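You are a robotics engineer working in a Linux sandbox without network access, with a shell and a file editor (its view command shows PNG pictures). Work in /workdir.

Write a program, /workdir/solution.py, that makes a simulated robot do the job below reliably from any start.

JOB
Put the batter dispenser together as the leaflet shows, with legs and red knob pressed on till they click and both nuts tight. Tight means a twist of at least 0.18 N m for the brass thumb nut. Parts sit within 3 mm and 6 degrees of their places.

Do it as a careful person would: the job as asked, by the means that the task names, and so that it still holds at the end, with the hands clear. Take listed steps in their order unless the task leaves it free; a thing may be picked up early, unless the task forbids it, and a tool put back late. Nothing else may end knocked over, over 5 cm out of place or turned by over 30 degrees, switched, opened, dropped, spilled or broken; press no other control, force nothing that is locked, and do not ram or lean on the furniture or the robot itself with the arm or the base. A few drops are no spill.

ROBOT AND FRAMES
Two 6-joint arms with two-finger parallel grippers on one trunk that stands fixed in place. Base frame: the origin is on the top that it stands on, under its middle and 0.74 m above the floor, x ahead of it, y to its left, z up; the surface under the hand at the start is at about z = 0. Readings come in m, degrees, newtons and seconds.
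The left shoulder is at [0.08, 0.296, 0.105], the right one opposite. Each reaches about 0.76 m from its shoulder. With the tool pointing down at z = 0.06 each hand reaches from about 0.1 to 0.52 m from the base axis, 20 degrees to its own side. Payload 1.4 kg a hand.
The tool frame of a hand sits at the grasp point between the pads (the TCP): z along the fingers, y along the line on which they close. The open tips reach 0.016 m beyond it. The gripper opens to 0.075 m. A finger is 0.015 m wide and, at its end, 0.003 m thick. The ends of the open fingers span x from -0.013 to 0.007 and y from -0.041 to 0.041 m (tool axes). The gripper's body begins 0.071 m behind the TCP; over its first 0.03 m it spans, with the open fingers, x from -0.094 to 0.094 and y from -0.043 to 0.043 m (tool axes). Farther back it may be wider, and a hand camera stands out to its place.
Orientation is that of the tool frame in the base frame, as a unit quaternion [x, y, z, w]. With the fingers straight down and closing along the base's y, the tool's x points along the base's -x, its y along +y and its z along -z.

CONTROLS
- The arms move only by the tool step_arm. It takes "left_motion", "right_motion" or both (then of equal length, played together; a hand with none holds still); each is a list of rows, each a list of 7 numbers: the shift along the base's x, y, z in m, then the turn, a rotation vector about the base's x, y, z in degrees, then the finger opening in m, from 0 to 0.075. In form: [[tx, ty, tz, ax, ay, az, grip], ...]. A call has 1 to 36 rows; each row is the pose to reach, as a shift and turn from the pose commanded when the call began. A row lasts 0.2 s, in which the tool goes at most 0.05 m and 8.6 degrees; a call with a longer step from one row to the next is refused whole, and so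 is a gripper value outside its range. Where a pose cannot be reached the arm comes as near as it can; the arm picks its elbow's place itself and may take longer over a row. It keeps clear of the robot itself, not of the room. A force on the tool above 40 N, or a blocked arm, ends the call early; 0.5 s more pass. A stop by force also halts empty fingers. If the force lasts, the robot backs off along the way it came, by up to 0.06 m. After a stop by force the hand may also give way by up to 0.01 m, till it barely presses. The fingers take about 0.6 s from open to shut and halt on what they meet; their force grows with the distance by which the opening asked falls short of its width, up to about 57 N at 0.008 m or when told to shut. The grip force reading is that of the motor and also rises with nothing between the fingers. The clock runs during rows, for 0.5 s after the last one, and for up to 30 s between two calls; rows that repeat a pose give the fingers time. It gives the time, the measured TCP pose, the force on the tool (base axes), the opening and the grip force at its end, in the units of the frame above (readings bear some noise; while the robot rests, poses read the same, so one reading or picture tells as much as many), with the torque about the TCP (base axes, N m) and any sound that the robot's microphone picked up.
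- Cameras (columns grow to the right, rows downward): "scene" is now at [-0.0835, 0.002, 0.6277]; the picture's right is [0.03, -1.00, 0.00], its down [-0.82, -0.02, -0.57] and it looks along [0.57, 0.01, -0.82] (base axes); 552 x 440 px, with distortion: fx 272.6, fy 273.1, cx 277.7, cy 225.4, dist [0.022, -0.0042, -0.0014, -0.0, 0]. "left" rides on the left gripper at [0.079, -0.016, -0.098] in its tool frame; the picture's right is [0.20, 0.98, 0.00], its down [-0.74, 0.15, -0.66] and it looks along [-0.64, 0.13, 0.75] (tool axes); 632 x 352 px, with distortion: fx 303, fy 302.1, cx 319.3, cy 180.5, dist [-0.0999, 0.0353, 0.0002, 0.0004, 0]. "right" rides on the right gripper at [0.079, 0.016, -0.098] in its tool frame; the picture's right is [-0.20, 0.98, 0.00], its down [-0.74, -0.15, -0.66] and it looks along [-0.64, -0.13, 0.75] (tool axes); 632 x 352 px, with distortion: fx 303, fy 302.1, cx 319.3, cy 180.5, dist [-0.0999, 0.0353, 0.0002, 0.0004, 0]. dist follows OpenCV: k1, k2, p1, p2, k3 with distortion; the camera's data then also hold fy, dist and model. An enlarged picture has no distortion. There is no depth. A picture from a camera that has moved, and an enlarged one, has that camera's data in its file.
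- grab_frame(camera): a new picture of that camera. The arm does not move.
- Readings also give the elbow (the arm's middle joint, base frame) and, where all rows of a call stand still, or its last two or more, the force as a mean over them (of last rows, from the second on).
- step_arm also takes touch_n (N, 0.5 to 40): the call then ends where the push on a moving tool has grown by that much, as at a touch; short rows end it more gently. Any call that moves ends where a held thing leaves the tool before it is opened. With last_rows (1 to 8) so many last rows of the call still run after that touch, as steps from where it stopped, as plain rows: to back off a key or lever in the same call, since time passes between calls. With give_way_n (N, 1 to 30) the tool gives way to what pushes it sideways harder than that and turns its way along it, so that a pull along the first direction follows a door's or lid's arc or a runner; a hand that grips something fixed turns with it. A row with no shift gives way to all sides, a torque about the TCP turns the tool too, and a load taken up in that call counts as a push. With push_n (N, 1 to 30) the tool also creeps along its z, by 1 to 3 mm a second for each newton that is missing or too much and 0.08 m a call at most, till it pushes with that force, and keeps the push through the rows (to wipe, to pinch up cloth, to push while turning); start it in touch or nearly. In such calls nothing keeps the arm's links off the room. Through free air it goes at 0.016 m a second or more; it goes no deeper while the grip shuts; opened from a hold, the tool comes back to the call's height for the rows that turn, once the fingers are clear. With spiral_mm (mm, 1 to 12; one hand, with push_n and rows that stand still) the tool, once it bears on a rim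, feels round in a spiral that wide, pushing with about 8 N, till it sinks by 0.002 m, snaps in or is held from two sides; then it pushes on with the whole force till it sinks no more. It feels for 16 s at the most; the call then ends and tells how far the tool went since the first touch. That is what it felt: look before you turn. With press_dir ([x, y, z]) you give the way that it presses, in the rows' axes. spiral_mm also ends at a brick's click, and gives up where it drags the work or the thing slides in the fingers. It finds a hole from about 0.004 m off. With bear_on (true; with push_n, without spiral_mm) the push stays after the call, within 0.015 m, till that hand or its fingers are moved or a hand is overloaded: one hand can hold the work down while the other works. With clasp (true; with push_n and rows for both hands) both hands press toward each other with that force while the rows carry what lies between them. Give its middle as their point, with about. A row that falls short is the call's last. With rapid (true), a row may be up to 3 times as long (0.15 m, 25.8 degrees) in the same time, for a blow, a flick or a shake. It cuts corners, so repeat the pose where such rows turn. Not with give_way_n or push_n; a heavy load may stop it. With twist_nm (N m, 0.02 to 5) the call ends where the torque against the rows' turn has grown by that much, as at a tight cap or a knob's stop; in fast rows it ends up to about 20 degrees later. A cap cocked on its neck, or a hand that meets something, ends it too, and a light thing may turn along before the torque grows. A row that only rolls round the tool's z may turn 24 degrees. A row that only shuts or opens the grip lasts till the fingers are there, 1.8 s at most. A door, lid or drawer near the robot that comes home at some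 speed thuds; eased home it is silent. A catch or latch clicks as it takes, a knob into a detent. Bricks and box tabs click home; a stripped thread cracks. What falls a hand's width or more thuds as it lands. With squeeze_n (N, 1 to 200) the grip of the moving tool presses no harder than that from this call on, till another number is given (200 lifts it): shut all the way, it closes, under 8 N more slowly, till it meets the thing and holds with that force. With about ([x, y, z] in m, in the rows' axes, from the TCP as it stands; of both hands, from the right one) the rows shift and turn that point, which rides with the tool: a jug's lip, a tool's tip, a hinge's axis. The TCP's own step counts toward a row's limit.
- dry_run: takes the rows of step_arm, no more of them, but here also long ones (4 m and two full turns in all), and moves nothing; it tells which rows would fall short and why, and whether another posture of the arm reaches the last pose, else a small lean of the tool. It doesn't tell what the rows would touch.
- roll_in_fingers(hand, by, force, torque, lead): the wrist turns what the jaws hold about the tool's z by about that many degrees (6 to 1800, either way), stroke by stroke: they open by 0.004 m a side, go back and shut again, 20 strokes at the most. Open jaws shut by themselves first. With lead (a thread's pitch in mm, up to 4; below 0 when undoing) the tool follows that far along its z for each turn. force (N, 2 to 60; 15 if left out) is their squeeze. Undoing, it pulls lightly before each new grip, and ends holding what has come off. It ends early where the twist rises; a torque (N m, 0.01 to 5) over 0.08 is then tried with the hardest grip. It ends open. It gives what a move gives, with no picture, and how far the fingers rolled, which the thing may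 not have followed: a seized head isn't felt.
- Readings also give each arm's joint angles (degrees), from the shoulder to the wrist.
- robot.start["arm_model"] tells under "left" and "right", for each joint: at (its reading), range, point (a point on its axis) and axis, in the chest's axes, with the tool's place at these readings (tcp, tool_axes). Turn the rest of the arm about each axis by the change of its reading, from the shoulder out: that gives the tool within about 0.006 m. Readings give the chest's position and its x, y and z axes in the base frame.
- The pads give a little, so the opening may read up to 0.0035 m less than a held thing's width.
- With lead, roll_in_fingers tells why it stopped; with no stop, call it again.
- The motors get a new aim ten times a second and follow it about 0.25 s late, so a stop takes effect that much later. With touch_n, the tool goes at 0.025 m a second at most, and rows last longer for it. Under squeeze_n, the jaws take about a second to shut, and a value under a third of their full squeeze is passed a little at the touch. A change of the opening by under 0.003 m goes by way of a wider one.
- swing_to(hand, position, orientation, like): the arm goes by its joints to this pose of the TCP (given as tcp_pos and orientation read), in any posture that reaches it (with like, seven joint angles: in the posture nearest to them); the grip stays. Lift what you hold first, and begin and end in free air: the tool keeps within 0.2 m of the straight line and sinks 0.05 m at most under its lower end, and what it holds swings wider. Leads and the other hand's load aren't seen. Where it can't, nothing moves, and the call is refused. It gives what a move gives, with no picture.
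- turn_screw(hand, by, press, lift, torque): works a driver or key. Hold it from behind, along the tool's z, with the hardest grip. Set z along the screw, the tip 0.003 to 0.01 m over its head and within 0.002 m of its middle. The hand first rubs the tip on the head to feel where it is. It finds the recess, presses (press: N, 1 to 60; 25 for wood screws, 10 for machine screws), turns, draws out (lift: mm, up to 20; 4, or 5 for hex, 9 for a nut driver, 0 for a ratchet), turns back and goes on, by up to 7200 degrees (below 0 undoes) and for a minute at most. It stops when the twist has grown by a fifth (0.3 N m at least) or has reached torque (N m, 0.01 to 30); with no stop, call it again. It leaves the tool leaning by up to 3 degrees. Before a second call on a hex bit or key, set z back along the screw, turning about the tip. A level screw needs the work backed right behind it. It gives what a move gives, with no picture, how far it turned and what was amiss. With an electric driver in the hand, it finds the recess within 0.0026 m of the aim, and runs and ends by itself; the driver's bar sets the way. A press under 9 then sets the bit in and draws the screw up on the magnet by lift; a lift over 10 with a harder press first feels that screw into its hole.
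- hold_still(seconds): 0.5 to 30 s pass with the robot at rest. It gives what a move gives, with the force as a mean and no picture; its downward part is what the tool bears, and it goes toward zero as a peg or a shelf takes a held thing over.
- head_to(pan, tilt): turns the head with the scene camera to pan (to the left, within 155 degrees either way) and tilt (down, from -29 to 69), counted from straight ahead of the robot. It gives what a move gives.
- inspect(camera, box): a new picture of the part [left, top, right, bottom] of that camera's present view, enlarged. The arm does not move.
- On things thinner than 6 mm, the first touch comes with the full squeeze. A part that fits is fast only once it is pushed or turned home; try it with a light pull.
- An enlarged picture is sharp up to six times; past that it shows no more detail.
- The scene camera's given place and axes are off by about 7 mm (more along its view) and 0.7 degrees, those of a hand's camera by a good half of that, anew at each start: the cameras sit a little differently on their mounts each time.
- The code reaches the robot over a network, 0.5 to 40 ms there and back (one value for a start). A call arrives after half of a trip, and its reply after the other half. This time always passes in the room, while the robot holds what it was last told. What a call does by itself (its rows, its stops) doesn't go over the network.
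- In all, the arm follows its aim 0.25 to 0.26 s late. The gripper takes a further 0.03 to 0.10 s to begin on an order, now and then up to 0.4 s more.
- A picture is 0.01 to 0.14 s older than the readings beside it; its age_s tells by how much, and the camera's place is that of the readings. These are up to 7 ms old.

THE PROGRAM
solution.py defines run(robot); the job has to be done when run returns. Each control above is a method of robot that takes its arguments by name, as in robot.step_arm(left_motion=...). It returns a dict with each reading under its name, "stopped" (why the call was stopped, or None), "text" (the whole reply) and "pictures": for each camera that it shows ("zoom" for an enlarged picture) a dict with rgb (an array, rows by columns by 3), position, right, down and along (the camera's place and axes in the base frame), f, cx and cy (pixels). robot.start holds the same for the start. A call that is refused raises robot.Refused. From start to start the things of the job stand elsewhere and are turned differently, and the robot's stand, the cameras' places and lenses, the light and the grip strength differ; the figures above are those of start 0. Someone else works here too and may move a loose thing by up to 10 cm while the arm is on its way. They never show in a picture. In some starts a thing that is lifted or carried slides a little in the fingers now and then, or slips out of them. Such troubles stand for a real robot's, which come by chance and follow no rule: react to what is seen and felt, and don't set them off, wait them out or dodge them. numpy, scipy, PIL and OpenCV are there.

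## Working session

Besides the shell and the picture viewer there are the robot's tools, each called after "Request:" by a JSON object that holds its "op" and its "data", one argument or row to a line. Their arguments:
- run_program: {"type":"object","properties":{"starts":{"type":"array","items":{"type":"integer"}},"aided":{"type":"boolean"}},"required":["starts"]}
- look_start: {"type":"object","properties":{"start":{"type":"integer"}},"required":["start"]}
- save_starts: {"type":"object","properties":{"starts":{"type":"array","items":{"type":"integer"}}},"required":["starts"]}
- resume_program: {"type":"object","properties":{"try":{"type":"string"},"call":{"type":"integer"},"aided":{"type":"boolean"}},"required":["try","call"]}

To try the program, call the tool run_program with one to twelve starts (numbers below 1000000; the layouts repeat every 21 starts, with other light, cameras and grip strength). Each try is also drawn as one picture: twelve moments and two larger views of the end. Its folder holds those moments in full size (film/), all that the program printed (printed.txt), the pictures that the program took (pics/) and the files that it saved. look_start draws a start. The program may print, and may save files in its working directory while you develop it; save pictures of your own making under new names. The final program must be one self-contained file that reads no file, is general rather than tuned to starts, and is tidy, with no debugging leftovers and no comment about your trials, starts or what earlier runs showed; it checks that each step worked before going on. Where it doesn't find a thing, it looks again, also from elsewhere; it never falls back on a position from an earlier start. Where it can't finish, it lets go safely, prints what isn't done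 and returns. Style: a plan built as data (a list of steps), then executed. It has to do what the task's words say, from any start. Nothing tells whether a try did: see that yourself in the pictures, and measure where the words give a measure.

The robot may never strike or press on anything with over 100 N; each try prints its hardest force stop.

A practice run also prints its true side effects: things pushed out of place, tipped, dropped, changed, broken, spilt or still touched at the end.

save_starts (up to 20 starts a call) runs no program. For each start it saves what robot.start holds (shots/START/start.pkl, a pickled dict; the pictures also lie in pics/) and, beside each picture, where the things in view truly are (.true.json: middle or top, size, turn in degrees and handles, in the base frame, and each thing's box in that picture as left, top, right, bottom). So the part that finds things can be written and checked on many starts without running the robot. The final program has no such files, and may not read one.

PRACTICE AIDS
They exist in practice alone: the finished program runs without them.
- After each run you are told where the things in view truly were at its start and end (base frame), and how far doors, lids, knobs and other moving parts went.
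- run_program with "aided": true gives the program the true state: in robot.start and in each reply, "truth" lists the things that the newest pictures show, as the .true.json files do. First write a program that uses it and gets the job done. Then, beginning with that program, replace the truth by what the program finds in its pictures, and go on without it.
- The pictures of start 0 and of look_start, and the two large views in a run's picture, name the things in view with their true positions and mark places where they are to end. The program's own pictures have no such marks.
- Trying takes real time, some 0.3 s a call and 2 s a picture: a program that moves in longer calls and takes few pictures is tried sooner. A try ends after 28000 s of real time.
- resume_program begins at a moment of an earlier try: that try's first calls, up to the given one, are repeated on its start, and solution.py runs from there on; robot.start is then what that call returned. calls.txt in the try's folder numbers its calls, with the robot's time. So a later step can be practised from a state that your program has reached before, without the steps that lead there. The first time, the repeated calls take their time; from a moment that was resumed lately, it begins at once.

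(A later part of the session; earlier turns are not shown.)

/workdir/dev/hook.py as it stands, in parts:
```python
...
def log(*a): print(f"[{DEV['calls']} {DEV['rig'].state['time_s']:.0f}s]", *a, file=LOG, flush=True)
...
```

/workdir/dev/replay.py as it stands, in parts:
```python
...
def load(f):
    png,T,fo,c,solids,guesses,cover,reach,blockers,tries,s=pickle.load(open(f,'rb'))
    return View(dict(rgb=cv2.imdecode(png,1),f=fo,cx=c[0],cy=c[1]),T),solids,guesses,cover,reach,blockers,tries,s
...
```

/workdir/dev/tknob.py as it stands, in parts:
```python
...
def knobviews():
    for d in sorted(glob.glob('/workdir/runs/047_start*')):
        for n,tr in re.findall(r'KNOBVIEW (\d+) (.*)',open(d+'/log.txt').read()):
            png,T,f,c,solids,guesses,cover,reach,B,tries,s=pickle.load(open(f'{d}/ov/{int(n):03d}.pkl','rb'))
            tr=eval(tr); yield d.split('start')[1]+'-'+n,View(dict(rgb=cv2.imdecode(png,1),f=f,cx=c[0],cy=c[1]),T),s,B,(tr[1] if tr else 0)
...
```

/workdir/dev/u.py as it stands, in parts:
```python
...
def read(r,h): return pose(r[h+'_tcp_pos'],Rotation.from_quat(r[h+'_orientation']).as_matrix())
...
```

Request:
{"op": "run_program", "data": {
  "starts": [143,144,145,146,147,148,149,150,151,152,153,154],
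  "aided": true
}}

```text
start 143: the program ran to its end; ended at 1725 s after 1040 calls; force stops 0; side effects: none; picture: runs/050_start143/film.png
truly, at the start (base frame, m): dispenser base middle [0.282, -0.149, 0.012], turned 154.0 degrees; drip cup middle [0.362, 0.112, 0.018], turned 13.0 degrees; carrier ring middle [0.185, 0.087, 0.014], turned -23.0 degrees; batter funnel middle [0.515, -0.481, 0.07], turned -76.0 degrees; valve plunger middle [0.442, 0.037, 0.078], turned -90.0 degrees; guide bar middle [0.325, -0.391, 0.005], turned -11.0 degrees; dispenser leg middle [0.443, 0.181, 0.075], turned -90.0 degrees; dispenser leg middle [0.442, 0.133, 0.075], turned -90.0 degrees; dispenser leg middle [0.442, 0.085, 0.075], turned -90.0 degrees; brass thumb nut middle [0.26, -0.495, 0.007], turned 68.0 degrees; red plunger knob middle [0.271, -0.655, 0.013], turned 80.0 degrees; funnel rest middle [0.504, -0.438, 0.038], turned -66.0 degrees; drying block middle [0.442, 0.109, 0.011], turned -90.0 degrees; dispenser leaflet middle [0.605, 0.046, 0.133], turned -92.0 degrees
truly, at the end (base frame, m): dispenser base middle [0.282, -0.149, 0.012], turned 154.0 degrees; drip cup middle [0.285, -0.141, 0.028], turned -74.0 degrees; carrier ring middle [0.281, -0.148, 0.144], turned 154.0 degrees; batter funnel middle [0.245, -0.121, 0.137], turned 155.0 degrees; valve plunger middle [0.285, -0.14, 0.146], turned -60.0 degrees; guide bar middle [0.286, -0.14, 0.187], turned 65.0 degrees; dispenser leg middle [0.256, -0.203, 0.077], turned -106.0 degrees; dispenser leg middle [0.356, -0.141, 0.077], turned -45.0 degrees; dispenser leg middle [0.242, -0.086, 0.077], turned -116.0 degrees; brass thumb nut middle [0.259, -0.195, 0.199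], turned -127.0 degrees; brass thumb nut middle [0.311, -0.085, 0.199], turned 77.0 degrees; red plunger knob middle [0.285, -0.14, 0.223], turned -125.0 degrees
1 no clear way for the right arm
DONE
centre tries 2

start 144: the program ran to its end; ended at 1096 s after 652 calls; force stops 0; side effects: none; picture: runs/050_start144/film.png
truly, at the start (base frame, m): dispenser base middle [0.423, 0.135, 0.012], turned -97.0 degrees; drip cup middle [0.283, 0.203, 0.018], turned -167.0 degrees; carrier ring middle [0.271, 0.355, 0.014], turned 0.0 degrees; batter funnel middle [0.44, -0.161, 0.07], turned -89.0 degrees; valve plunger middle [0.408, 0.36, 0.078], turned -110.0 degrees; guide bar middle [0.172, 0.114, 0.005], turned 131.0 degrees; dispenser leg middle [0.458, 0.495, 0.075], turned -110.0 degrees; dispenser leg middle [0.441, 0.45, 0.075], turned -110.0 degrees; dispenser leg middle [0.425, 0.405, 0.075], turned -110.0 degrees; brass thumb nut middle [0.152, -0.011, 0.007], turned 161.0 degrees; brass thumb nut middle [0.613, 0.045, 0.007], turned 24.0 degrees; red plunger knob middle [0.284, -0.048, 0.013], turned 74.0 degrees; funnel rest middle [0.44, -0.116, 0.038], turned -79.0 degrees; drying block middle [0.433, 0.427, 0.011], turned -110.0 degrees; dispenser leaflet middle [0.63, 0.442, 0.133], turned -90.0 degrees
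truly, at the end (base frame, m): dispenser base middle [0.423, 0.135, 0.012], turned -97.0 degrees; drip cup middle [0.413, 0.135, 0.028], turned -174.0 degrees; carrier ring middle [0.423, 0.134, 0.144], turned -97.0 degrees; batter funnel middle [0.409, 0.093, 0.137], turned -97.0 degrees; valve plunger middle [0.415, 0.137, 0.146], turned -115.0 degrees; guide bar middle [0.415, 0.137, 0.187], turned 173.0 degrees; dispenser leg middle [0.483, 0.128, 0.077], turned -86.0 degrees; dispenser leg middle [0.376, 0.076, 0.077], turned -97.0 degrees; dispenser leg middle [0.391, 0.203, 0.077], turned -47.0 degrees; brass thumb nut middle [0.354, 0.144, 0.199], turned -128.0 degrees; brass thumb nut middle [0.645, 0.062, 0.013], turned -44.0 degrees; red plunger knob middle [0.284, -0.048, 0.013], turned 74.0 degrees
9 left hand out of reach, approached as far as the arm can
12 stopped in row 8 (left hand): the held thing left the tool; the comman
12 no way to take the nut on its rim
12 no way to take the nut on its rim
12 no way to take the nut on its rim
12 no way to take the nut on its rim
12 no way to take the nut on its rim
12 no way to take the nut on its rim
12 no way to take the nut on its rim
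12 no way to take the nut on its rim
12 no way to take the nut on its rim
FAILED 12
centre tries None

start 145: the program ran to its end; ended at 781 s after 523 calls; force stops 0; side effects: none; picture: runs/050_start145/film.png
truly, at the start (base frame, m): dispenser base middle [0.388, 0.137, 0.012], turned 177.0 degrees; drip cup middle [0.228, 0.366, 0.018], turned -147.0 degrees; carrier ring middle [0.143, 0.141, 0.014], turned 90.0 degrees; batter funnel middle [0.455, -0.188, 0.07], turned -74.0 degrees; valve plunger middle [0.424, 0.326, 0.078], turned -80.0 degrees; guide bar middle [0.546, 0.128, 0.005], turned 73.0 degrees; dispenser leg middle [0.4, 0.468, 0.075], turned -80.0 degrees; dispenser leg middle [0.408, 0.421, 0.075], turned -80.0 degrees; dispenser leg middle [0.416, 0.373, 0.075], turned -83.0 degrees; brass thumb nut middle [0.053, -0.116, 0.007], turned 167.0 degrees; brass thumb nut middle [0.189, -0.129, 0.007], turned -117.0 degrees; red plunger knob middle [0.117, -0.149, 0.013], turned 161.0 degrees; funnel rest middle [0.442, -0.146, 0.038], turned -64.0 degrees; drying block middle [0.412, 0.397, 0.011], turned -80.0 degrees; dispenser leaflet middle [0.616, 0.446, 0.133], turned -92.0 degrees
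truly, at the end (base frame, m): dispenser base middle [0.388, 0.137, 0.012], turned 178.0 degrees; drip cup middle [0.389, 0.146, 0.028], turned 141.0 degrees; carrier ring middle [0.387, 0.138, 0.144], turned 178.0 degrees; batter funnel middle [0.343, 0.149, 0.137], turned 178.0 degrees; valve plunger middle [0.388, 0.147, 0.146], turned -84.0 degrees; guide bar middle [0.544, 0.126, 0.005], turned 73.0 degrees; dispenser leg middle [0.453, 0.174, 0.077], turned -122.0 degrees; dispenser leg middle [0.386, 0.077, 0.077], turned -104.0 degrees; dispenser leg middle [0.327, 0.179, 0.077], turned -106.0 degrees; brass thumb nut middle [0.053, -0.116, 0.007], turned 167.0 degrees; brass thumb nut middle [0.189, -0.129, 0.007], turned -117.0 degrees; red plunger knob middle [0.117, -0.149, 0.013], turned 161.0 degrees
9 stopped in row 1 (right hand): the held thing left the tool; the comma
9 the bar on its side is not where it was
9 the bar on its side is not where it was
9 the bar on its side is not where it was
9 the bar on its side is not where it was
9 the bar on its side is not where it was
9 the bar on its side is not where it was
9 the bar on its side is not where it was
9 the bar on its side is not where it was
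9 the bar on its side is not where it was
FAILED 9
centre tries None

start 146: the program ran to its end; ended at 1716 s after 1052 calls; force stops 0; side effects: none; picture: runs/050_start146/film.png
truly, at the start (base frame, m): dispenser base middle [0.298, 0.247, 0.012], turned -86.0 degrees; drip cup middle [0.23, 0.627, 0.018], turned -133.0 degrees; carrier ring middle [0.067, 0.452, 0.014], turned 77.0 degrees; batter funnel middle [0.44, -0.009, 0.07], turned -119.0 degrees; valve plunger middle [0.427, 0.479, 0.078], turned -65.0 degrees; guide bar middle [0.18, 0.035, 0.005], turned -80.0 degrees; dispenser leg middle [0.366, 0.61, 0.075], turned -65.0 degrees; dispenser leg middle [0.387, 0.566, 0.075], turned -65.0 degrees; dispenser leg middle [0.407, 0.523, 0.075], turned -65.0 degrees; brass thumb nut middle [0.085, -0.106, 0.007], turned 97.0 degrees; brass thumb nut middle [0.241, -0.075, 0.007], turned -40.0 degrees; red plunger knob middle [0.16, -0.145, 0.013], turned 18.0 degrees; drying block middle [0.397, 0.544, 0.011], turned -65.0 degrees; funnel rest middle [0.462, 0.029, 0.038], turned -109.0 degrees; dispenser leaflet middle [0.579, 0.55, 0.133], turned -90.0 degrees
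truly, at the end (base frame, m): dispenser base middle [0.298, 0.247, 0.012], turned -86.0 degrees; drip cup middle [0.288, 0.245, 0.028], turned 152.0 degrees; carrier ring middle [0.297, 0.246, 0.144], turned -86.0 degrees; batter funnel middle [0.292, 0.202, 0.137], turned -86.0 degrees; valve plunger middle [0.289, 0.247, 0.146], turned -72.0 degrees; guide bar middle [0.289, 0.247, 0.187], turned 4.0 degrees; dispenser leg middle [0.358, 0.252, 0.077], turned -115.0 degrees; dispenser leg middle [0.263, 0.181, 0.077], turned -134.0 degrees; dispenser leg middle [0.254, 0.307, 0.077], turned -76.0 degrees; brass thumb nut middle [0.228, 0.242, 0.199], turned -152.0 degrees; brass thumb nut middle [0.349, 0.251, 0.199], turned 21.0 degrees; red plunger knob middle [0.289, 0.247, 0.223], turned 132.0 degrees
DONE
centre tries 2

start 147: the program ran to its end; ended at 1592 s after 959 calls; force stops 0; side effects: none; picture: runs/050_start147/film.png
truly, at the start (base frame, m): dispenser base middle [0.255, -0.029, 0.012], turned -108.0 degrees; drip cup middle [0.282, 0.394, 0.018], turned 159.0 degrees; carrier ring middle [0.257, 0.241, 0.014], turned -72.0 degrees; batter funnel middle [0.52, -0.265, 0.07], turned -127.0 degrees; valve plunger middle [0.435, 0.16, 0.078], turned -81.0 degrees; guide bar middle [0.354, -0.339, 0.005], turned -79.0 degrees; dispenser leg middle [0.412, 0.302, 0.075], turned -81.0 degrees; dispenser leg middle [0.424, 0.249, 0.075], turned -81.0 degrees; dispenser leg middle [0.427, 0.207, 0.075], turned -81.0 degrees; brass thumb nut middle [0.086, -0.142, 0.007], turned 37.0 degrees; brass thumb nut middle [0.274, -0.259, 0.007], turned 61.0 degrees; red plunger knob middle [0.426, -0.09, 0.013], turned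 143.0 degrees; drying block middle [0.423, 0.231, 0.011], turned -81.0 degrees; funnel rest middle [0.547, -0.229, 0.038], turned -117.0 degrees; dispenser leaflet middle [0.614, 0.341, 0.133], turned -93.0 degrees
truly, at the end (base frame, m): dispenser base middle [0.255, -0.028, 0.012], turned -107.0 degrees; drip cup middle [0.245, -0.025, 0.028], turned 81.0 degrees; carrier ring middle [0.254, -0.029, 0.144], turned -107.0 degrees; batter funnel middle [0.232, -0.069, 0.137], turned -107.0 degrees; valve plunger middle [0.245, -0.026, 0.146], turned -112.0 degrees; guide bar middle [0.245, -0.026, 0.187], turned 163.0 degrees; dispenser leg middle [0.312, -0.047, 0.077], turned -97.0 degrees; dispenser leg middle [0.198, -0.077, 0.077], turned -117.0 degrees; dispenser leg middle [0.236, 0.044, 0.077], turned -157.0 degrees; brass thumb nut middle [0.186, -0.008, 0.199], turned 56.0 degrees; brass thumb nut middle [0.303, -0.044, 0.199], turned 13.0 degrees; red plunger knob middle [0.245, -0.026, 0.223], turned 153.0 degrees
14 the knob is not where it was
DONE
centre tries 2

start 148: the program ran to its end; ended at 1707 s after 1033 calls; force stops 0; side effects: none; picture: runs/050_start148/film.png
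truly, at the start (base frame, m): dispenser base middle [0.432, 0.051, 0.012], turned -91.0 degrees; drip cup middle [0.332, 0.498, 0.018], turned 8.0 degrees; carrier ring middle [0.262, 0.302, 0.014], turned -78.0 degrees; batter funnel middle [0.497, -0.238, 0.07], turned -118.0 degrees; valve plunger middle [0.43, 0.247, 0.078], turned -103.0 degrees; guide bar middle [0.189, 0.08, 0.005], turned 112.0 degrees; dispenser leg middle [0.463, 0.387, 0.075], turned -103.0 degrees; dispenser leg middle [0.452, 0.34, 0.075], turned -103.0 degrees; dispenser leg middle [0.441, 0.293, 0.075], turned -103.0 degrees; brass thumb nut middle [0.233, -0.055, 0.007], turned 86.0 degrees; brass thumb nut middle [0.278, -0.036, 0.007], turned 91.0 degrees; funnel rest middle [0.518, -0.199, 0.038], turned -108.0 degrees; drying block middle [0.447, 0.317, 0.011], turned -103.0 degrees; dispenser leaflet middle [0.616, 0.366, 0.133], turned -91.0 degrees
truly, at the end (base frame, m): dispenser base middle [0.432, 0.051, 0.012], turned -91.0 degrees; drip cup middle [0.422, 0.05, 0.028], turned -63.0 degrees; carrier ring middle [0.431, 0.049, 0.144], turned -91.0 degrees; batter funnel middle [0.421, 0.006, 0.137], turned -91.0 degrees; valve plunger middle [0.422, 0.051, 0.146], turned -102.0 degrees; guide bar middle [0.422, 0.051, 0.187], turned 180.0 degrees; dispenser leg middle [0.391, -0.012, 0.077], turned -91.0 degrees; dispenser leg middle [0.394, 0.115, 0.077], turned -83.0 degrees; brass thumb nut middle [0.482, 0.05, 0.199], turned 93.0 degrees; brass thumb nut middle [0.36, 0.052, 0.199], turned 96.0 degrees; red plunger knob middle [0.422, 0.051, 0.223], turned 64.0 degrees
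6 the ring is not where it was
DONE
centre tries 2

start 149: the program ran to its end; ended at 1715 s after 1025 calls; force stops 0; side effects: none; picture: runs/050_start149/film.png
truly, at the start (base frame, m): dispenser base middle [0.349, 0.239, 0.012], turned 86.0 degrees; drip cup middle [0.174, 0.226, 0.018], turned -167.0 degrees; carrier ring middle [0.148, 0.488, 0.014], turned 59.0 degrees; batter funnel middle [0.37, -0.055, 0.07], turned -100.0 degrees; valve plunger middle [0.352, 0.446, 0.078], turned -114.0 degrees; guide bar middle [0.146, 0.04, 0.005], turned 26.0 degrees; dispenser leg middle [0.411, 0.578, 0.075], turned -114.0 degrees; dispenser leg middle [0.391, 0.534, 0.075], turned -114.0 degrees; dispenser leg middle [0.371, 0.49, 0.075], turned -114.0 degrees; brass thumb nut middle [0.274, -0.21, 0.007], turned 55.0 degrees; brass thumb nut middle [0.219, -0.094, 0.007], turned 177.0 degrees; red plunger knob middle [0.287, 0.104, 0.013], turned 122.0 degrees; drying block middle [0.381, 0.512, 0.011], turned -114.0 degrees; funnel rest middle [0.377, -0.012, 0.038], turned -90.0 degrees; dispenser leaflet middle [0.57, 0.552, 0.133], turned -88.0 degrees
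truly, at the end (base frame, m): dispenser base middle [0.349, 0.239, 0.012], turned 86.0 degrees; drip cup middle [0.36, 0.238, 0.028], turned -91.0 degrees; carrier ring middle [0.35, 0.24, 0.144], turned 86.0 degrees; batter funnel middle [0.363, 0.282, 0.137], turned 86.0 degrees; valve plunger middle [0.36, 0.238, 0.146], turned -140.0 degrees; guide bar middle [0.36, 0.237, 0.187], turned 176.0 degrees; dispenser leg middle [0.384, 0.172, 0.077], turned -34.0 degrees; dispenser leg middle [0.289, 0.243, 0.077], turned -155.0 degrees; brass thumb nut middle [0.299, 0.242, 0.199], turned 97.0 degrees; brass thumb nut middle [0.42, 0.234, 0.199], turned -113.0 degrees; red plunger knob middle [0.36, 0.238, 0.223], turned 99.0 degrees
DONE
centre tries 2

start 150: the program ran to its end; ended at 1904 s after 1120 calls; force stops 0; side effects: none; picture: runs/050_start150/film.png
truly, at the start (base frame, m): dispenser base middle [0.417, -0.23, 0.012], turned -166.0 degrees; drip cup middle [0.35, 0.188, 0.018], turned 168.0 degrees; carrier ring middle [0.195, -0.032, 0.014], turned -104.0 degrees; batter funnel middle [0.434, -0.483, 0.07], turned -113.0 degrees; valve plunger middle [0.436, -0.029, 0.078], turned -95.0 degrees; guide bar middle [0.181, -0.27, 0.005], turned 44.0 degrees; dispenser leg middle [0.449, 0.115, 0.075], turned -95.0 degrees; dispenser leg middle [0.445, 0.067, 0.075], turned -95.0 degrees; dispenser leg middle [0.441, 0.019, 0.075], turned -95.0 degrees; brass thumb nut middle [0.155, -0.498, 0.007], turned -57.0 degrees; red plunger knob middle [0.282, -0.652, 0.013], turned -77.0 degrees; funnel rest middle [0.452, -0.442, 0.038], turned -103.0 degrees; drying block middle [0.443, 0.043, 0.011], turned -95.0 degrees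; dispenser leaflet middle [0.631, 0.136, 0.133], turned -90.0 degrees
truly, at the end (base frame, m): dispenser base middle [0.417, -0.23, 0.012], turned -166.0 degrees; drip cup middle [0.415, -0.221, 0.028], turned 72.0 degrees; carrier ring middle [0.416, -0.229, 0.144], turned -166.0 degrees; batter funnel middle [0.371, -0.231, 0.137], turned -165.0 degrees; valve plunger middle [0.414, -0.22, 0.146], turned -87.0 degrees; guide bar middle [0.414, -0.22, 0.187], turned 105.0 degrees; dispenser leg middle [0.469, -0.176, 0.077], turned -165.0 degrees; dispenser leg middle [0.431, -0.288, 0.077], turned -126.0 degrees; dispenser leg middle [0.346, -0.206, 0.077], turned -114.0 degrees; brass thumb nut middle [0.398, -0.16, 0.199], turned 76.0 degrees; brass thumb nut middle [0.43, -0.278, 0.199], turned -106.0 degrees; red plunger knob middle [0.414, -0.22, 0.223], turned -64.0 degrees
5 the leg doesn't go home
12 right hand out of reach, approached as far as the arm can
12 right hand out of reach, approached as far as the arm can
DONE
centre tries 2

start 151: the program ran to its end; ended at 1649 s after 1005 calls; force stops 0; side effects: none; picture: runs/050_start151/film.png
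truly, at the start (base frame, m): dispenser base middle [0.261, 0.156, 0.012], turned 83.0 degrees; drip cup middle [0.395, 0.565, 0.018], turned -6.0 degrees; carrier ring middle [0.259, 0.409, 0.014], turned 125.0 degrees; batter funnel middle [0.511, -0.198, 0.07], turned -95.0 degrees; valve plunger middle [0.449, 0.19, 0.078], turned -93.0 degrees; guide bar middle [0.486, 0.084, 0.005], turned -1.0 degrees; dispenser leg middle [0.457, 0.334, 0.075], turned -93.0 degrees; dispenser leg middle [0.454, 0.286, 0.075], turned -93.0 degrees; dispenser leg middle [0.452, 0.238, 0.075], turned -93.0 degrees; brass thumb nut middle [0.342, -0.361, 0.007], turned 160.0 degrees; brass thumb nut middle [0.363, -0.208, 0.007], turned -167.0 degrees; red plunger knob middle [0.287, -0.206, 0.013], turned -169.0 degrees; funnel rest middle [0.515, -0.154, 0.038], turned -85.0 degrees; drying block middle [0.453, 0.262, 0.011], turned -93.0 degrees; dispenser leaflet middle [0.626, 0.458, 0.133], turned -89.0 degrees
truly, at the end (base frame, m): dispenser base middle [0.261, 0.155, 0.012], turned 83.0 degrees; drip cup middle [0.272, 0.154, 0.028], turned -87.0 degrees; carrier ring middle [0.262, 0.156, 0.144], turned 83.0 degrees; batter funnel middle [0.276, 0.198, 0.137], turned 83.0 degrees; valve plunger middle [0.271, 0.154, 0.146], turned -69.0 degrees; guide bar middle [0.271, 0.154, 0.187], turned -7.0 degrees; dispenser leg middle [0.292, 0.087, 0.077], turned -58.0 degrees; dispenser leg middle [0.308, 0.213, 0.077], turned -118.0 degrees; dispenser leg middle [0.201, 0.163, 0.077], turned -7.0 degrees; brass thumb nut middle [0.331, 0.146, 0.199], turned 160.0 degrees; brass thumb nut middle [0.21, 0.162, 0.199], turned 173.0 degrees; red plunger knob middle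 [0.271, 0.154, 0.223], turned -136.0 degrees
DONE
centre tries 2

start 152: the program ran to its end; ended at 1672 s after 1015 calls; force stops 0; side effects: none; picture: runs/050_start152/film.png
truly, at the start (base frame, m): dispenser base middle [0.176, 0.089, 0.012], turned 176.0 degrees; drip cup middle [0.301, 0.467, 0.018], turned -141.0 degrees; carrier ring middle [0.228, 0.306, 0.014], turned -48.0 degrees; batter funnel middle [0.545, -0.136, 0.07], turned -98.0 degrees; valve plunger middle [0.442, 0.287, 0.078], turned -96.0 degrees; guide bar middle [0.407, 0.125, 0.005], turned 68.0 degrees; dispenser leg middle [0.457, 0.43, 0.075], turned -96.0 degrees; dispenser leg middle [0.452, 0.382, 0.075], turned -96.0 degrees; dispenser leg middle [0.447, 0.335, 0.075], turned -96.0 degrees; brass thumb nut middle [0.43, -0.233, 0.007], turned -79.0 degrees; brass thumb nut middle [0.266, -0.085, 0.007], turned -109.0 degrees; red plunger knob middle [0.127, -0.147, 0.013], turned -137.0 degrees; funnel rest middle [0.552, -0.092, 0.038], turned -88.0 degrees; drying block middle [0.45, 0.359, 0.011], turned -96.0 degrees; dispenser leaflet middle [0.625, 0.415, 0.133], turned -90.0 degrees
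truly, at the end (base frame, m): dispenser base middle [0.176, 0.089, 0.012], turned 176.0 degrees; drip cup middle [0.177, 0.1, 0.028], turned 135.0 degrees; carrier ring middle [0.175, 0.09, 0.144], turned 175.0 degrees; batter funnel middle [0.133, 0.102, 0.137], turned 176.0 degrees; valve plunger middle [0.177, 0.099, 0.146], turned -129.0 degrees; guide bar middle [0.178, 0.099, 0.187], turned -94.0 degrees; dispenser leg middle [0.172, 0.03, 0.077], turned 175.0 degrees; dispenser leg middle [0.243, 0.124, 0.077], turned -144.0 degrees; dispenser leg middle [0.116, 0.134, 0.077], turned -84.0 degrees; brass thumb nut middle [0.182, 0.16, 0.199], turned -26.0 degrees; brass thumb nut middle [0.173, 0.038, 0.199], turned 172.0 degrees; red plunger knob middle [0.177, 0.099, 0.223], turned -61.0 degrees
9 stopped in row 1 (right hand): the held thing left the tool; the comma
9 the bar is not where it was
9 the bar on its side is not where it was
DONE
centre tries 2

start 153: the program ran to its end; ended at 1616 s after 944 calls; force stops 0; side effects: none; picture: runs/050_start153/film.png
truly, at the start (base frame, m): dispenser base middle [0.4, 0.085, 0.012], turned -97.0 degrees; drip cup middle [0.334, 0.517, 0.018], turned -77.0 degrees; carrier ring middle [0.219, 0.34, 0.014], turned -84.0 degrees; batter funnel middle [0.476, -0.147, 0.07], turned -96.0 degrees; valve plunger middle [0.383, 0.233, 0.078], turned -112.0 degrees; guide bar middle [0.089, -0.152, 0.005], turned -51.0 degrees; dispenser leg middle [0.438, 0.366, 0.075], turned -112.0 degrees; dispenser leg middle [0.419, 0.322, 0.075], turned -112.0 degrees; dispenser leg middle [0.401, 0.277, 0.075], turned -112.0 degrees; brass thumb nut middle [0.178, 0.062, 0.007], turned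 -26.0 degrees; brass thumb nut middle [0.161, -0.04, 0.007], turned -160.0 degrees; red plunger knob middle [0.286, -0.254, 0.013], turned -52.0 degrees; drying block middle [0.41, 0.3, 0.011], turned -112.0 degrees; funnel rest middle [0.481, -0.102, 0.038], turned -86.0 degrees; dispenser leaflet middle [0.6, 0.457, 0.133], turned -87.0 degrees
truly, at the end (base frame, m): dispenser base middle [0.4, 0.085, 0.012], turned -97.0 degrees; drip cup middle [0.391, 0.086, 0.028], turned -154.0 degrees; carrier ring middle [0.399, 0.083, 0.144], turned -97.0 degrees; batter funnel middle [0.385, 0.041, 0.137], turned -97.0 degrees; valve plunger middle [0.391, 0.085, 0.146], turned -97.0 degrees; guide bar middle [0.391, 0.085, 0.187], turned 173.0 degrees; dispenser leg middle [0.46, 0.078, 0.077], turned -87.0 degrees; dispenser leg middle [0.353, 0.026, 0.077], turned -87.0 degrees; dispenser leg middle [0.368, 0.152, 0.077], turned -36.0 degrees; brass thumb nut middle [0.451, 0.077, 0.199], turned -53.0 degrees; brass thumb nut middle [0.33, 0.092, 0.198], turned -92.0 degrees; red plunger knob middle [0.391, 0.085, 0.223], turned -20.0 degrees
DONE
centre tries 2

start 154: the program ran to its end; ended at 2056 s after 1247 calls; force stops 0; side effects: none; picture: runs/050_start154/film.png
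truly, at the start (base frame, m): dispenser base middle [0.523, 0.082, 0.012], turned -90.0 degrees; drip cup middle [0.297, 0.515, 0.018], turned 17.0 degrees; carrier ring middle [0.207, 0.369, 0.014], turned 93.0 degrees; batter funnel middle [0.398, -0.23, 0.07], turned -91.0 degrees; valve plunger middle [0.373, 0.21, 0.078], turned -92.0 degrees; guide bar middle [0.227, 0.21, 0.005], turned -169.0 degrees; dispenser leg middle [0.379, 0.354, 0.075], turned -92.0 degrees; dispenser leg middle [0.377, 0.306, 0.075], turned -92.0 degrees; dispenser leg middle [0.375, 0.258, 0.075], turned -92.0 degrees; brass thumb nut middle [0.309, -0.059, 0.007], turned -95.0 degrees; brass thumb nut middle [0.138, 0.105, 0.007], turned -144.0 degrees; red plunger knob middle [0.32, 0.122, 0.013], turned 137.0 degrees; drying block middle [0.376, 0.282, 0.011], turned -92.0 degrees; funnel rest middle [0.399, -0.185, 0.038], turned -81.0 degrees; dispenser leaflet middle [0.548, 0.45, 0.133], turned -85.0 degrees
truly, at the end (base frame, m): dispenser base middle [0.523, 0.082, 0.012], turned -90.0 degrees; drip cup middle [0.514, 0.082, 0.028], turned -72.0 degrees; carrier ring middle [0.522, 0.081, 0.144], turned -90.0 degrees; batter funnel middle [0.513, 0.037, 0.137], turned -90.0 degrees; valve plunger middle [0.513, 0.082, 0.146], turned -148.0 degrees; guide bar middle [0.513, 0.082, 0.187], turned 180.0 degrees; dispenser leg middle [0.583, 0.082, 0.077], turned -80.0 degrees; dispenser leg middle [0.484, 0.019, 0.077], turned -81.0 degrees; dispenser leg middle [0.484, 0.146, 0.077], turned -39.0 degrees; brass thumb nut middle [0.452, 0.082, 0.199], turned -67.0 degrees; brass thumb nut middle [0.574, 0.081, 0.199], turned -4.0 degrees; red plunger knob middle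 [0.513, 0.082, 0.223], turned 98.0 degrees
12 stopped in row 7 (left hand): the held thing left the tool; the comman
12 stopped in row 8 (left hand): the held thing left the tool; the comman
12 stopped in row 2 (left hand): the held thing left the tool; the comman
DONE
centre tries 2
```

```bash
cd /workdir; cat > dev/tcent.py <<'E'
import pickle,glob,re,numpy as np
from scipy.optimize import least_squares
def R(a): a=np.radians(a); return np.array([[np.cos(a),-np.sin(a)],[np.sin(a),np.cos(a)]])
S=np.array([R(a)@[70,0] for a in (90,205,335)]); errs=[]
for d in sorted(glob.glob('/workdir/runs/050_start*')):
    L=re.findall(r'STRAYS (\d+) (.*)',open(d+'/log.txt').read())
    if not L: continue
    T=[pickle.load(open(f'{d}/c{k}.shots','rb'))[1] for k,_ in L]; allt=[t for x in T for t in x]
    b=next(t for t in allt if t['name']=='dispenser base'); legs=np.unique([t['centre'][:2] for t in allt if t['name']=='dispenser leg'],axis=0)*1e3; c=np.array(b['centre'][:2])*1e3
    def res(x):
        P=x[:2]+S@R(x[2]).T; return np.r_[x[:2]+R(x[2])@[0,10]-c,x[2]-b['yaw'],np.ravel([l-P[np.linalg.norm(P-l,axis=1).argmin()] for l in legs])]
    x=least_squares(res,np.r_[c-R(b['yaw'])@[0,10],b['yaw']]).x; loc=lambda p:R(-x[2])@(np.array(p[:2])*1e3-x[:2])
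    for (k,txt),tr in zip(L,T):
        n=[loc(t['centre']) for t in tr if 'nut' in t['name']]; m=[np.mean([p-[0,s*61] for p in n if p[1]*s>0] or [[np.nan]*2],axis=0) for s in (1,-1)]
        est=np.array([v.split() for v in re.findall(r'\((-?\d.*?)\)',txt)],float)
        if len(est): errs.append((est-m).ravel())
        print(d[-3:],k,txt.replace("'",'').replace('right','R').replace('left','L').replace('scene','S'),'true',np.round(m,1).tolist())
print('rms',np.sqrt(np.nanmean(np.square(errs),0)),'mean',np.nanmean(errs,0))
E
python3 dev/tcent.py
```

```text
143 1 [(0.2 -0.6), (1.1 -0.6)] [L, R, S] w [44, 48] true [[-0.2, -0.1], [2.1, -0.2]]
143 2 [(0.5 -0.5), (1.3 -0.5)] [L, R, S] w [44, 29] true [[-0.2, -0.1], [2.1, -0.2]]
143 3 [(0.5 -0.6), (1.4 -0.6)] [L, R, S] w [44, 29] true [[-0.2, -0.1], [2.1, -0.2]]
143 4 [(0.6 -0.6), (1.4 -0.6)] [L, R, S] w [44, 29] true [[0.7, 0.3], [2.1, -0.2]]
143 5 [(0.7 -0.3), (1.3 -0.3)] [L, R, S] w [44, 29] true [[0.7, 0.3], [1.7, 0.7]]
143 6 [(0.8 0.0), (1.1 0.0)] [L, R, S] w [44, 48] true [[0.7, 0.3], [1.7, 0.7]]
146 1 [(-0.2 0.7), (-1.8 0.7)] [R, L, S] w [48, 44] true [[-1.0, 1.2], [-1.1, 0.9]]
146 2 [(-0.2 0.2), (-1.8 0.2)] [R, L, S] w [29, 44] true [[-1.0, 1.2], [-1.1, 0.9]]
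146 3 [(-0.5 0.9), (-1.9 0.9)] [R, L, S] w [29, 44] true [[-1.0, 1.2], [-1.1, 0.9]]
146 4 [(0.1 1.0), (-1.5 1.0)] [R, L, S] w [29, 44] true [[-1.0, 1.2], [-1.1, 0.9]]
146 5 [(0.6 0.4), (-0.8 0.4)] [R, L, S] w [29, 44] true [[-0.1, 0.1], [-0.1, 0.8]]
146 6 [(0.7 -0.0), (-0.8 -0.0)] [R, L, S] w [48, 44] true [[-0.1, 0.1], [-0.1, 0.8]]
147 1 [(-1.3 2.1), (-1.7 2.1)] [L, R, S] w [44, 47] true [[-1.2, 1.2], [-1.6, 1.5]]
147 2 [(-1.3 1.9), (-1.8 1.9)] [L, R, S] w [44, 29] true [[-1.2, 1.2], [-1.6, 1.5]]
147 3 [(-0.9 1.7), (-1.2 1.7)] [L, R, S] w [44, 29] true [[-1.2, 1.2], [-0.4, 0.8]]
147 4 [(0.0 0.6), (1.2 0.7)] [L, R, S] w [44, 29] true [[0.4, -0.4], [1.4, 0.3]]
147 5 [(0.0 0.5), (1.2 0.5)] [L, R, S] w [44, 29] true [[0.4, -0.4], [1.2, -0.8]]
147 6 [(-0.1 0.8), (1.1 0.8)] [L, R, S] w [44, 48] true [[0.4, -0.4], [1.2, -0.8]]
148 1 [(1.8 1.6), (0.9 1.6)] [R, L, S] w [48, 48] true [[2.4, 1.0], [1.2, 1.0]]
148 2 [(1.7 1.4), (0.9 1.4)] [R, L, S] w [29, 48] true [[2.4, 1.0], [1.2, 1.0]]
148 3 [(1.6 1.2), (0.9 1.2)] [R, L, S] w [29, 48] true [[2.4, 1.0], [0.2, 0.9]]
148 4 [(1.2 0.8), (0.7 0.8)] [R, L, S] w [29, 48] true [[1.5, 0.0], [0.3, -0.1]]
148 5 [(1.2 0.7), (0.9 0.7)] [R, L, S] w [29, 48] true [[1.5, 0.0], [0.3, -0.1]]
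148 6 [(-0.0 -0.1), (0.5 -0.1)] [R, L, S] w [48, 48] true [[-0.5, -1.0], [0.3, -1.1]]
149 1 [(2.1 0.7), (1.7 0.7)] [R, L, S] w [48, 75] true [[1.6, 0.1], [1.7, 0.8]]
149 2 [(2.1 0.7), (1.7 0.8)] [R, L, S] w [29, 75] true [[1.6, 0.1], [1.7, 0.8]]
149 3 [(1.9 0.5), (1.6 0.5)] [R, L, S] w [29, 75] true [[1.6, 0.1], [1.3, 0.2]]
149 4 [(1.5 -0.0), (1.2 -0.0)] [R, L, S] w [29, 75] true [[0.7, 0.0], [0.8, -0.3]]
149 5 [(0.7 -0.3), (1.2 -0.3)] [R, L, S] w [29, 75] true [[0.7, -1.0], [0.8, -0.3]]
149 6 [(0.4 -0.7), (0.9 -0.7)] [R, L, S] w [48, 75] true [[-0.3, -1.0], [0.8, -0.3]]
150 1 [(0.8 0.3), (2.3 0.3)] [L, R, S] w [44, 48] true [[0.9, -0.4], [3.0, -0.4]]
150 2 [(0.8 0.9), (1.9 0.9)] [L, R, S] w [44, 28] true [[0.9, -0.4], [3.0, -0.4]]
150 3 [(0.5 -0.3), (2.3 -0.3)] [L, R, S] w [44, 28] true [[0.7, -1.4], [3.0, -0.4]]
150 4 [(0.3 -0.4), (2.3 -0.3)] [L, R, S] w [44, 28] true [[-0.3, -1.2], [2.8, -1.4]]
150 5 [(0.0 -0.6), (2.1 -0.6)] [L, R, S] w [44, 28] true [[-0.3, -1.2], [2.8, -1.4]]
150 6 [(-0.9 -0.6), (1.6 -0.6)] [L, R, S] w [44, 48] true [[-1.3, -0.9], [1.8, -1.1]]
151 1 [(0.1 0.9), (0.8 0.9)] [R, L, S] w [48, 44] true [[0.3, 1.2], [-0.3, 1.2]]
151 2 [(0.1 1.1), (0.6 1.1)] [R, L, S] w [29, 44] true [[0.3, 1.2], [-0.3, 1.2]]
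151 3 [(0.0 0.9), (0.6 0.9)] [R, L, S] w [29, 44] true [[0.3, 1.2], [-0.3, 1.2]]
151 4 [(0.1 0.6), (0.5 0.6)] [R, L, S] w [29, 44] true [[0.4, 0.2], [-0.1, 0.2]]
151 5 [(-0.0 0.1), (0.5 0.1)] [R, L, S] w [29, 44] true [[0.4, 0.2], [-0.1, 0.2]]
151 6 [(-0.1 -0.0), (0.6 -0.0)] [R, L, S] w [48, 44] true [[0.4, 0.2], [-0.1, 0.2]]
152 1 [(-1.8 0.9), (-1.8 0.9)] [R, S] w [48, 48] true [[-0.5, 0.6], [-1.2, 0.2]]
152 2 [(-1.9 0.9), (-1.7 0.9)] [R, S] w [48, 29] true [[-0.5, 0.6], [-1.2, 0.2]]
152 3 [(-1.9 0.9), (-1.7 0.9)] [R, S] w [48, 29] true [[-0.5, 0.6], [-1.2, 0.2]]
152 4 [(-1.9 0.9), (-1.7 0.9)] [R, S] w [48, 29] true [[-0.5, 0.6], [-1.2, 0.2]]
152 5 [(-1.7 0.9), (-1.6 0.9)] [R, S] w [48, 29] true [[-0.5, 0.6], [-0.7, 0.2]]
152 6 [(-1.7 0.7), (-1.5 0.7)] [R, S] w [48, 48] true [[-0.5, 0.6], [-0.2, 0.2]]
153 1 [(0.8 0.2), (-0.0 0.2)] [R, L, S] w [48, 44] true [[1.7, 0.5], [0.8, 0.6]]
153 2 [(0.5 0.6), (-0.4 0.6)] [R, L, S] w [29, 44] true [[1.7, 0.5], [0.8, 0.6]]
153 3 [(0.6 0.5), (-0.1 0.5)] [R, L, S] w [48, 44] true [[1.7, 0.5], [0.8, 0.6]]
154 1 [(1.7 1.4), (-0.0 1.4)] [R, L, S] w [48, 75] true [[2.2, 0.9], [1.4, 0.9]]
154 2 [(1.6 1.3), (-0.1 1.3)] [R, L, S] w [29, 75] true [[2.2, 0.9], [1.4, 0.9]]
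154 3 [(1.5 1.2), (-0.1 1.2)] [R, L, S] w [29, 75] true [[2.2, 0.9], [1.4, 0.9]]
154 4 [(1.6 1.2), (-0.0 1.2)] [R, L, S] w [29, 75] true [[2.2, 0.9], [1.4, 0.9]]
154 5 [(1.5 1.2), (-0.0 1.2)] [R, L, S] w [29, 75] true [[2.2, 0.9], [1.4, 0.9]]
154 6 [(0.7 0.5), (-0.4 0.5)] [R, L, S] w [48, 75] true [[1.2, -0.1], [0.4, -0.1]]
rms [0.68767889 0.56565445 0.76082066 0.59759795] mean [-0.17167105  0.24083217 -0.3750723   0.25003863]
```

```bash
cd /workdir && grep -n "left the tool" runs/050_start145/log.txt | head -1; awk '/STEP 9/{f=1} f' runs/050_start145/log.txt | cut -c1-170 | head -70; echo ======; awk '/STEP 12/{f=1} f' runs/050_start144/log.txt | cut -c1-170 | head -50
```

```text
384:[399 643s]    reply step_arm stopped in row 1 (right hand): the held thing left the tool; the commanded pose is now the measured one {'stopped in row 1 (right hand)': 'the held thing left the tool; the commanded pose is now the measured one'}
[382 605s] STEP 9 lay the bar over plunger and studs
[383 605s] PUTBY bar
[383 605s] put by False (540 126 0)
[383 605s] PUTBY bar
[383 605s] HOLD bar 0.42 right 49 [0, 0] (540 126 0)
[387 627s]    see 232 right grp4 0.71 351 (2.0 -3.3 1.2 0.1 -0.0 0.3)
[389 630s]    see 233 right grp4 0.70 368 (-0.2 0.2 -0.6 -0.1 0.0 -0.0)
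[392 634s]    see 234 right grp4 0.65 411 (0.1 0.7 1.5 0.1 -0.1 0.1)
[395 636s]    see 235 right grp4 0.56 422 (-0.7 0.4 -0.3 -0.0 -0.1 0.0)
[398 641s] picked  F(-3.7 -2.8 -1.1) M(0.00 0.00 0.00) a-r(1.1 1.8 8.2) w0.0 off (0.7 0.0 0.2 0.0 0.0 0.0)
[399 643s]    reply step_arm stopped in row 1 (right hand): the held thing left the tool; the commanded pose is now the measured one {'stopped in row 1 (right hand)': 'th
[399 643s] SETBACK stopped in row 1 (right hand): the held thing left the tool; the commanded pose is now the measured one
[399 643s] checkpoint x399 399
[401 643s]    see 236 scene bar 0.10 270 (-0.1 0.9 -0.2 0.0 0.0 -1.3)
[401 643s]    see 237 scene bar on its side 0.33 164 (-3.6 -0.3 -0.2 0.0 -0.0 5.1)
[402 643s]    see 238 scene bar 0.30 208 (9.8 2.8 0.8 0.0 0.0 6.5)
[402 643s]    see 239 scene bar on its side 0.43 151 (8.1 10.0 0.0 0.0 -0.0 6.5)
[402 643s] HOLD bar on its side 1.18 right 28 [180] (531 -530 0)
[405 651s]    see 240 right grp4 0.49 298 (0.2 -0.1 0.0 -0.2 0.2 -3.7)
[407 656s]    see 241 right bar 0.23 360 (-0.1 0.2 -0.1 -0.1 0.1 4.2)
[407 656s]    see 242 right bar on its side 0.34 309 (2.9 3.1 0.0 -0.1 0.2 4.1)
[408 656s]    see 243 right grp4 0.34 259 (4.7 5.0 -0.1 -0.1 0.1 -2.9)
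[411 660s]    see 244 right grp4 0.12 261 (2.2 2.0 -0.1 -0.0 0.0 0.0)
[411 660s] MISS bar on its side
[411 660s] SETBACK the bar on its side is not where it was
[411 660s] checkpoint x411 411
[413 660s]    see 245 scene bar 0.26 110 (-9.3 3.0 -1.9 0.0 0.0 11.5)
[413 660s]    see 246 scene bar on its side 0.20 73 (-17.2 -0.0 -2.2 0.0 0.0 7.0)
[414 660s]    see 247 scene bar 0.11 186 (15.5 6.7 1.7 0.0 0.0 8.4)
[414 660s]    see 248 scene bar on its side 0.14 131 (13.2 1.0 1.5 0.0 0.0 12.7)
[415 660s]    see 249 scene bar 0.39 100 (-0.2 2.3 0.2 -0.0 0.0 16.5)
[415 660s]    see 250 scene bar on its side 0.33 107 (-17.9 -17.9 -0.1 0.0 -0.0 13.5)
[416 660s]    see 251 scene bar 0.34 162 (-22.6 6.9 -2.4 0.0 0.1 16.6)
[416 660s]    see 252 scene bar on its side 0.35 161 (-23.1 11.6 -2.4 0.0 0.0 16.7)
[417 660s]    see 253 scene bar 0.25 199 (-0.6 10.4 0.0 -0.0 -0.0 -0.7)
[417 660s]    see 254 scene bar on its side 0.20 140 (-7.4 2.5 -0.1 0.0 0.0 -1.0)
[418 660s]    see 255 scene bar 0.21 169 (3.7 -0.2 0.0 0.0 0.0 6.6)
[418 660s]    see 256 scene bar on its side 0.27 96 (9.9 5.0 0.4 -0.0 0.0 6.6)
[423 673s]    see 257 scene bar 0.22 210 (-0.7 1.8 -0.1 -0.0 -0.0 11.9)
[423 673s]    see 258 scene bar on its side 0.39 153 (2.8 4.3 -0.0 0.0 -0.0 11.9)
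[424 673s]    see 259 scene bar 0.21 270 (4.0 -7.8 1.1 -0.0 0.0 6.1)
[424 673s]    see 260 scene bar on its side 0.30 164 (-1.9 -2.6 0.1 0.0 -0.0 5.1)
[425 673s]    see 261 scene bar 0.28 208 (10.9 6.3 0.9 -0.0 -0.0 6.5)
[425 673s]    see 262 scene bar on its side 0.43 151 (10.5 12.5 0.1 0.0 -0.0 6.5)
[425 673s] HOLD bar on its side 1.11 right 40 [180] (529 -527 0)
[428 680s]    see 263 right grp4 0.50 309 (-0.9 -1.9 0.4 -0.3 0.2 -2.9)
[430 684s]    see 264 right bar 0.27 384 (2.1 -0.2 2.0 -0.1 0.1 4.2)
[430 684s]    see 265 right bar on its side 0.39 331 (4.4 3.5 0.7 -0.1 0.2 4.2)
[431 684s]    see 266 right grp4 0.38 279 (5.6 5.3 0.1 -0.1 0.1 -2.9)
[434 689s]    see 267 right grp4 0.09 362 (-1.2 -1.0 0.4 0.1 0.0 0.7)
[434 689s] MISS bar on its side
[434 689s] SETBACK the bar on its side is not where it was
[434 689s] checkpoint x434 434
[436 689s]    see 268 scene bar 0.27 149 (-0.0 -5.3 0.6 0.0 0.0 11.9)
[436 689s]    see 269 scene bar on its side 0.33 136 (0.9 3.9 -0.1 0.0 -0.0 11.9)
[437 689s]    see 270 scene bar 0.14 175 (21.8 -19.2 2.5 0.0 0.0 9.8)
[437 689s]    see 271 scene bar on its side 0.15 131 (10.2 -12.4 1.7 0.0 0.0 12.9)
[438 689s]    see 272 scene bar 0.11 184 (17.3 6.6 2.1 0.0 0.0 10.6)
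[438 689s]    see 273 scene bar on its side 0.12 122 (10.1 3.6 1.0 0.0 0.0 -2.3)
[439 689s]    see 274 scene bar 0.24 206 (-3.9 -12.6 0.9 0.0 -0.0 3.2)
[439 689s]    see 275 scene bar on its side 0.26 156 (-10.5 -12.7 -0.0 0.0 -0.0 3.3)
[442 689s]    see 276 right bar 0.27 246 (-10.5 6.8 -1.8 -0.0 0.0 9.9)
[442 689s]    see 277 right bar on its side 0.47 138 (-16.5 4.9 -0.8 -0.0 0.1 9.9)
[442 689s] HOLD bar on its side 1.14 right 20 [180] (415 -598 0)
[445 698s]    see 278 right grp4 0.12 226 (1.3 0.6 -0.4 0.0 0.0 -0.5)
[446 698s]    see 279 right grp4 0.14 210 (1.3 2.9 -1.6 0.0 -0.0 -1.0)
[447 698s]    see 280 right grp4 0.14 188 (1.6 4.8 0.1 -0.0 -0.0 -0.2)
[447 698s] MISS bar on its side
[447 698s] SETBACK the bar on its side is not where it was
[447 698s] checkpoint x447 447
======
[619 1049s] STEP 12 set nut 2 on its stud
[620 1049s] HOLD nut 0.32 left 49 [10, 50] (619 49 0)
[624 1062s]    see 297 left 1solids 0.70 140 (1.7 2.7 2.9 -0.1 0.0 0.0)
[626 1065s]    see 298 left 1solids 0.71 166 (-0.7 0.1 0.4 -0.0 0.0 -0.0)
[629 1068s]    see 299 left 1solids 0.68 235 (-0.2 -0.3 0.9 -0.1 -0.1 0.0)
[632 1072s]    see 300 left 1solids 0.68 247 (-0.8 -0.0 0.1 -0.0 -0.1 0.0)
[639 1081s] picked  F(0.4 0.1 -1.9) M(-0.02 0.00 0.02) a-r(2.4 -0.3 15.2) w24.6 off (-2.3 -0.0 -0.8 -0.0 -0.1 -0.0)
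[641 1083s]    reply step_arm stopped in row 8 (left hand): the held thing left the tool; the commanded pose is now the measured one {'stopped in row 8 (left hand)': 'the
[641 1083s] SETBACK stopped in row 8 (left hand): the held thing left the tool; the commanded pose is now the measured one
[641 1083s] checkpoint x641 641
[643 1083s]    see 301 scene nut 0.30 64 (-0.5 -1.6 -0.3 -0.0 -0.0 -0.0)
[643 1083s]    see 302 scene nut on its head 0.28 107 (3.4 -1.4 -0.0 -0.0 -0.0 -0.0)
[643 1083s]    see 303 scene nut on its rim 0.64 66 (-5.7 -0.4 -1.2 -0.0 0.0 -41.2)
[643 1083s] SETBACK no way to take the nut on its rim
[643 1083s] checkpoint x643 643
[644 1083s] SETBACK no way to take the nut on its rim
[644 1083s] checkpoint x644 644
[645 1083s] SETBACK no way to take the nut on its rim
[645 1083s] checkpoint x645 645
[646 1083s] SETBACK no way to take the nut on its rim
[646 1083s] checkpoint x646 646
[647 1083s] SETBACK no way to take the nut on its rim
[647 1083s] checkpoint x647 647
[648 1083s] SETBACK no way to take the nut on its rim
[648 1083s] checkpoint x648 648
[649 1083s] SETBACK no way to take the nut on its rim
[649 1083s] checkpoint x649 649
[650 1083s] SETBACK no way to take the nut on its rim
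[650 1083s] checkpoint x650 650
[651 1083s] SETBACK no way to take the nut on its rim
[651 1083s] checkpoint x651 651
[651 1083s] checkpoint fail 651
```

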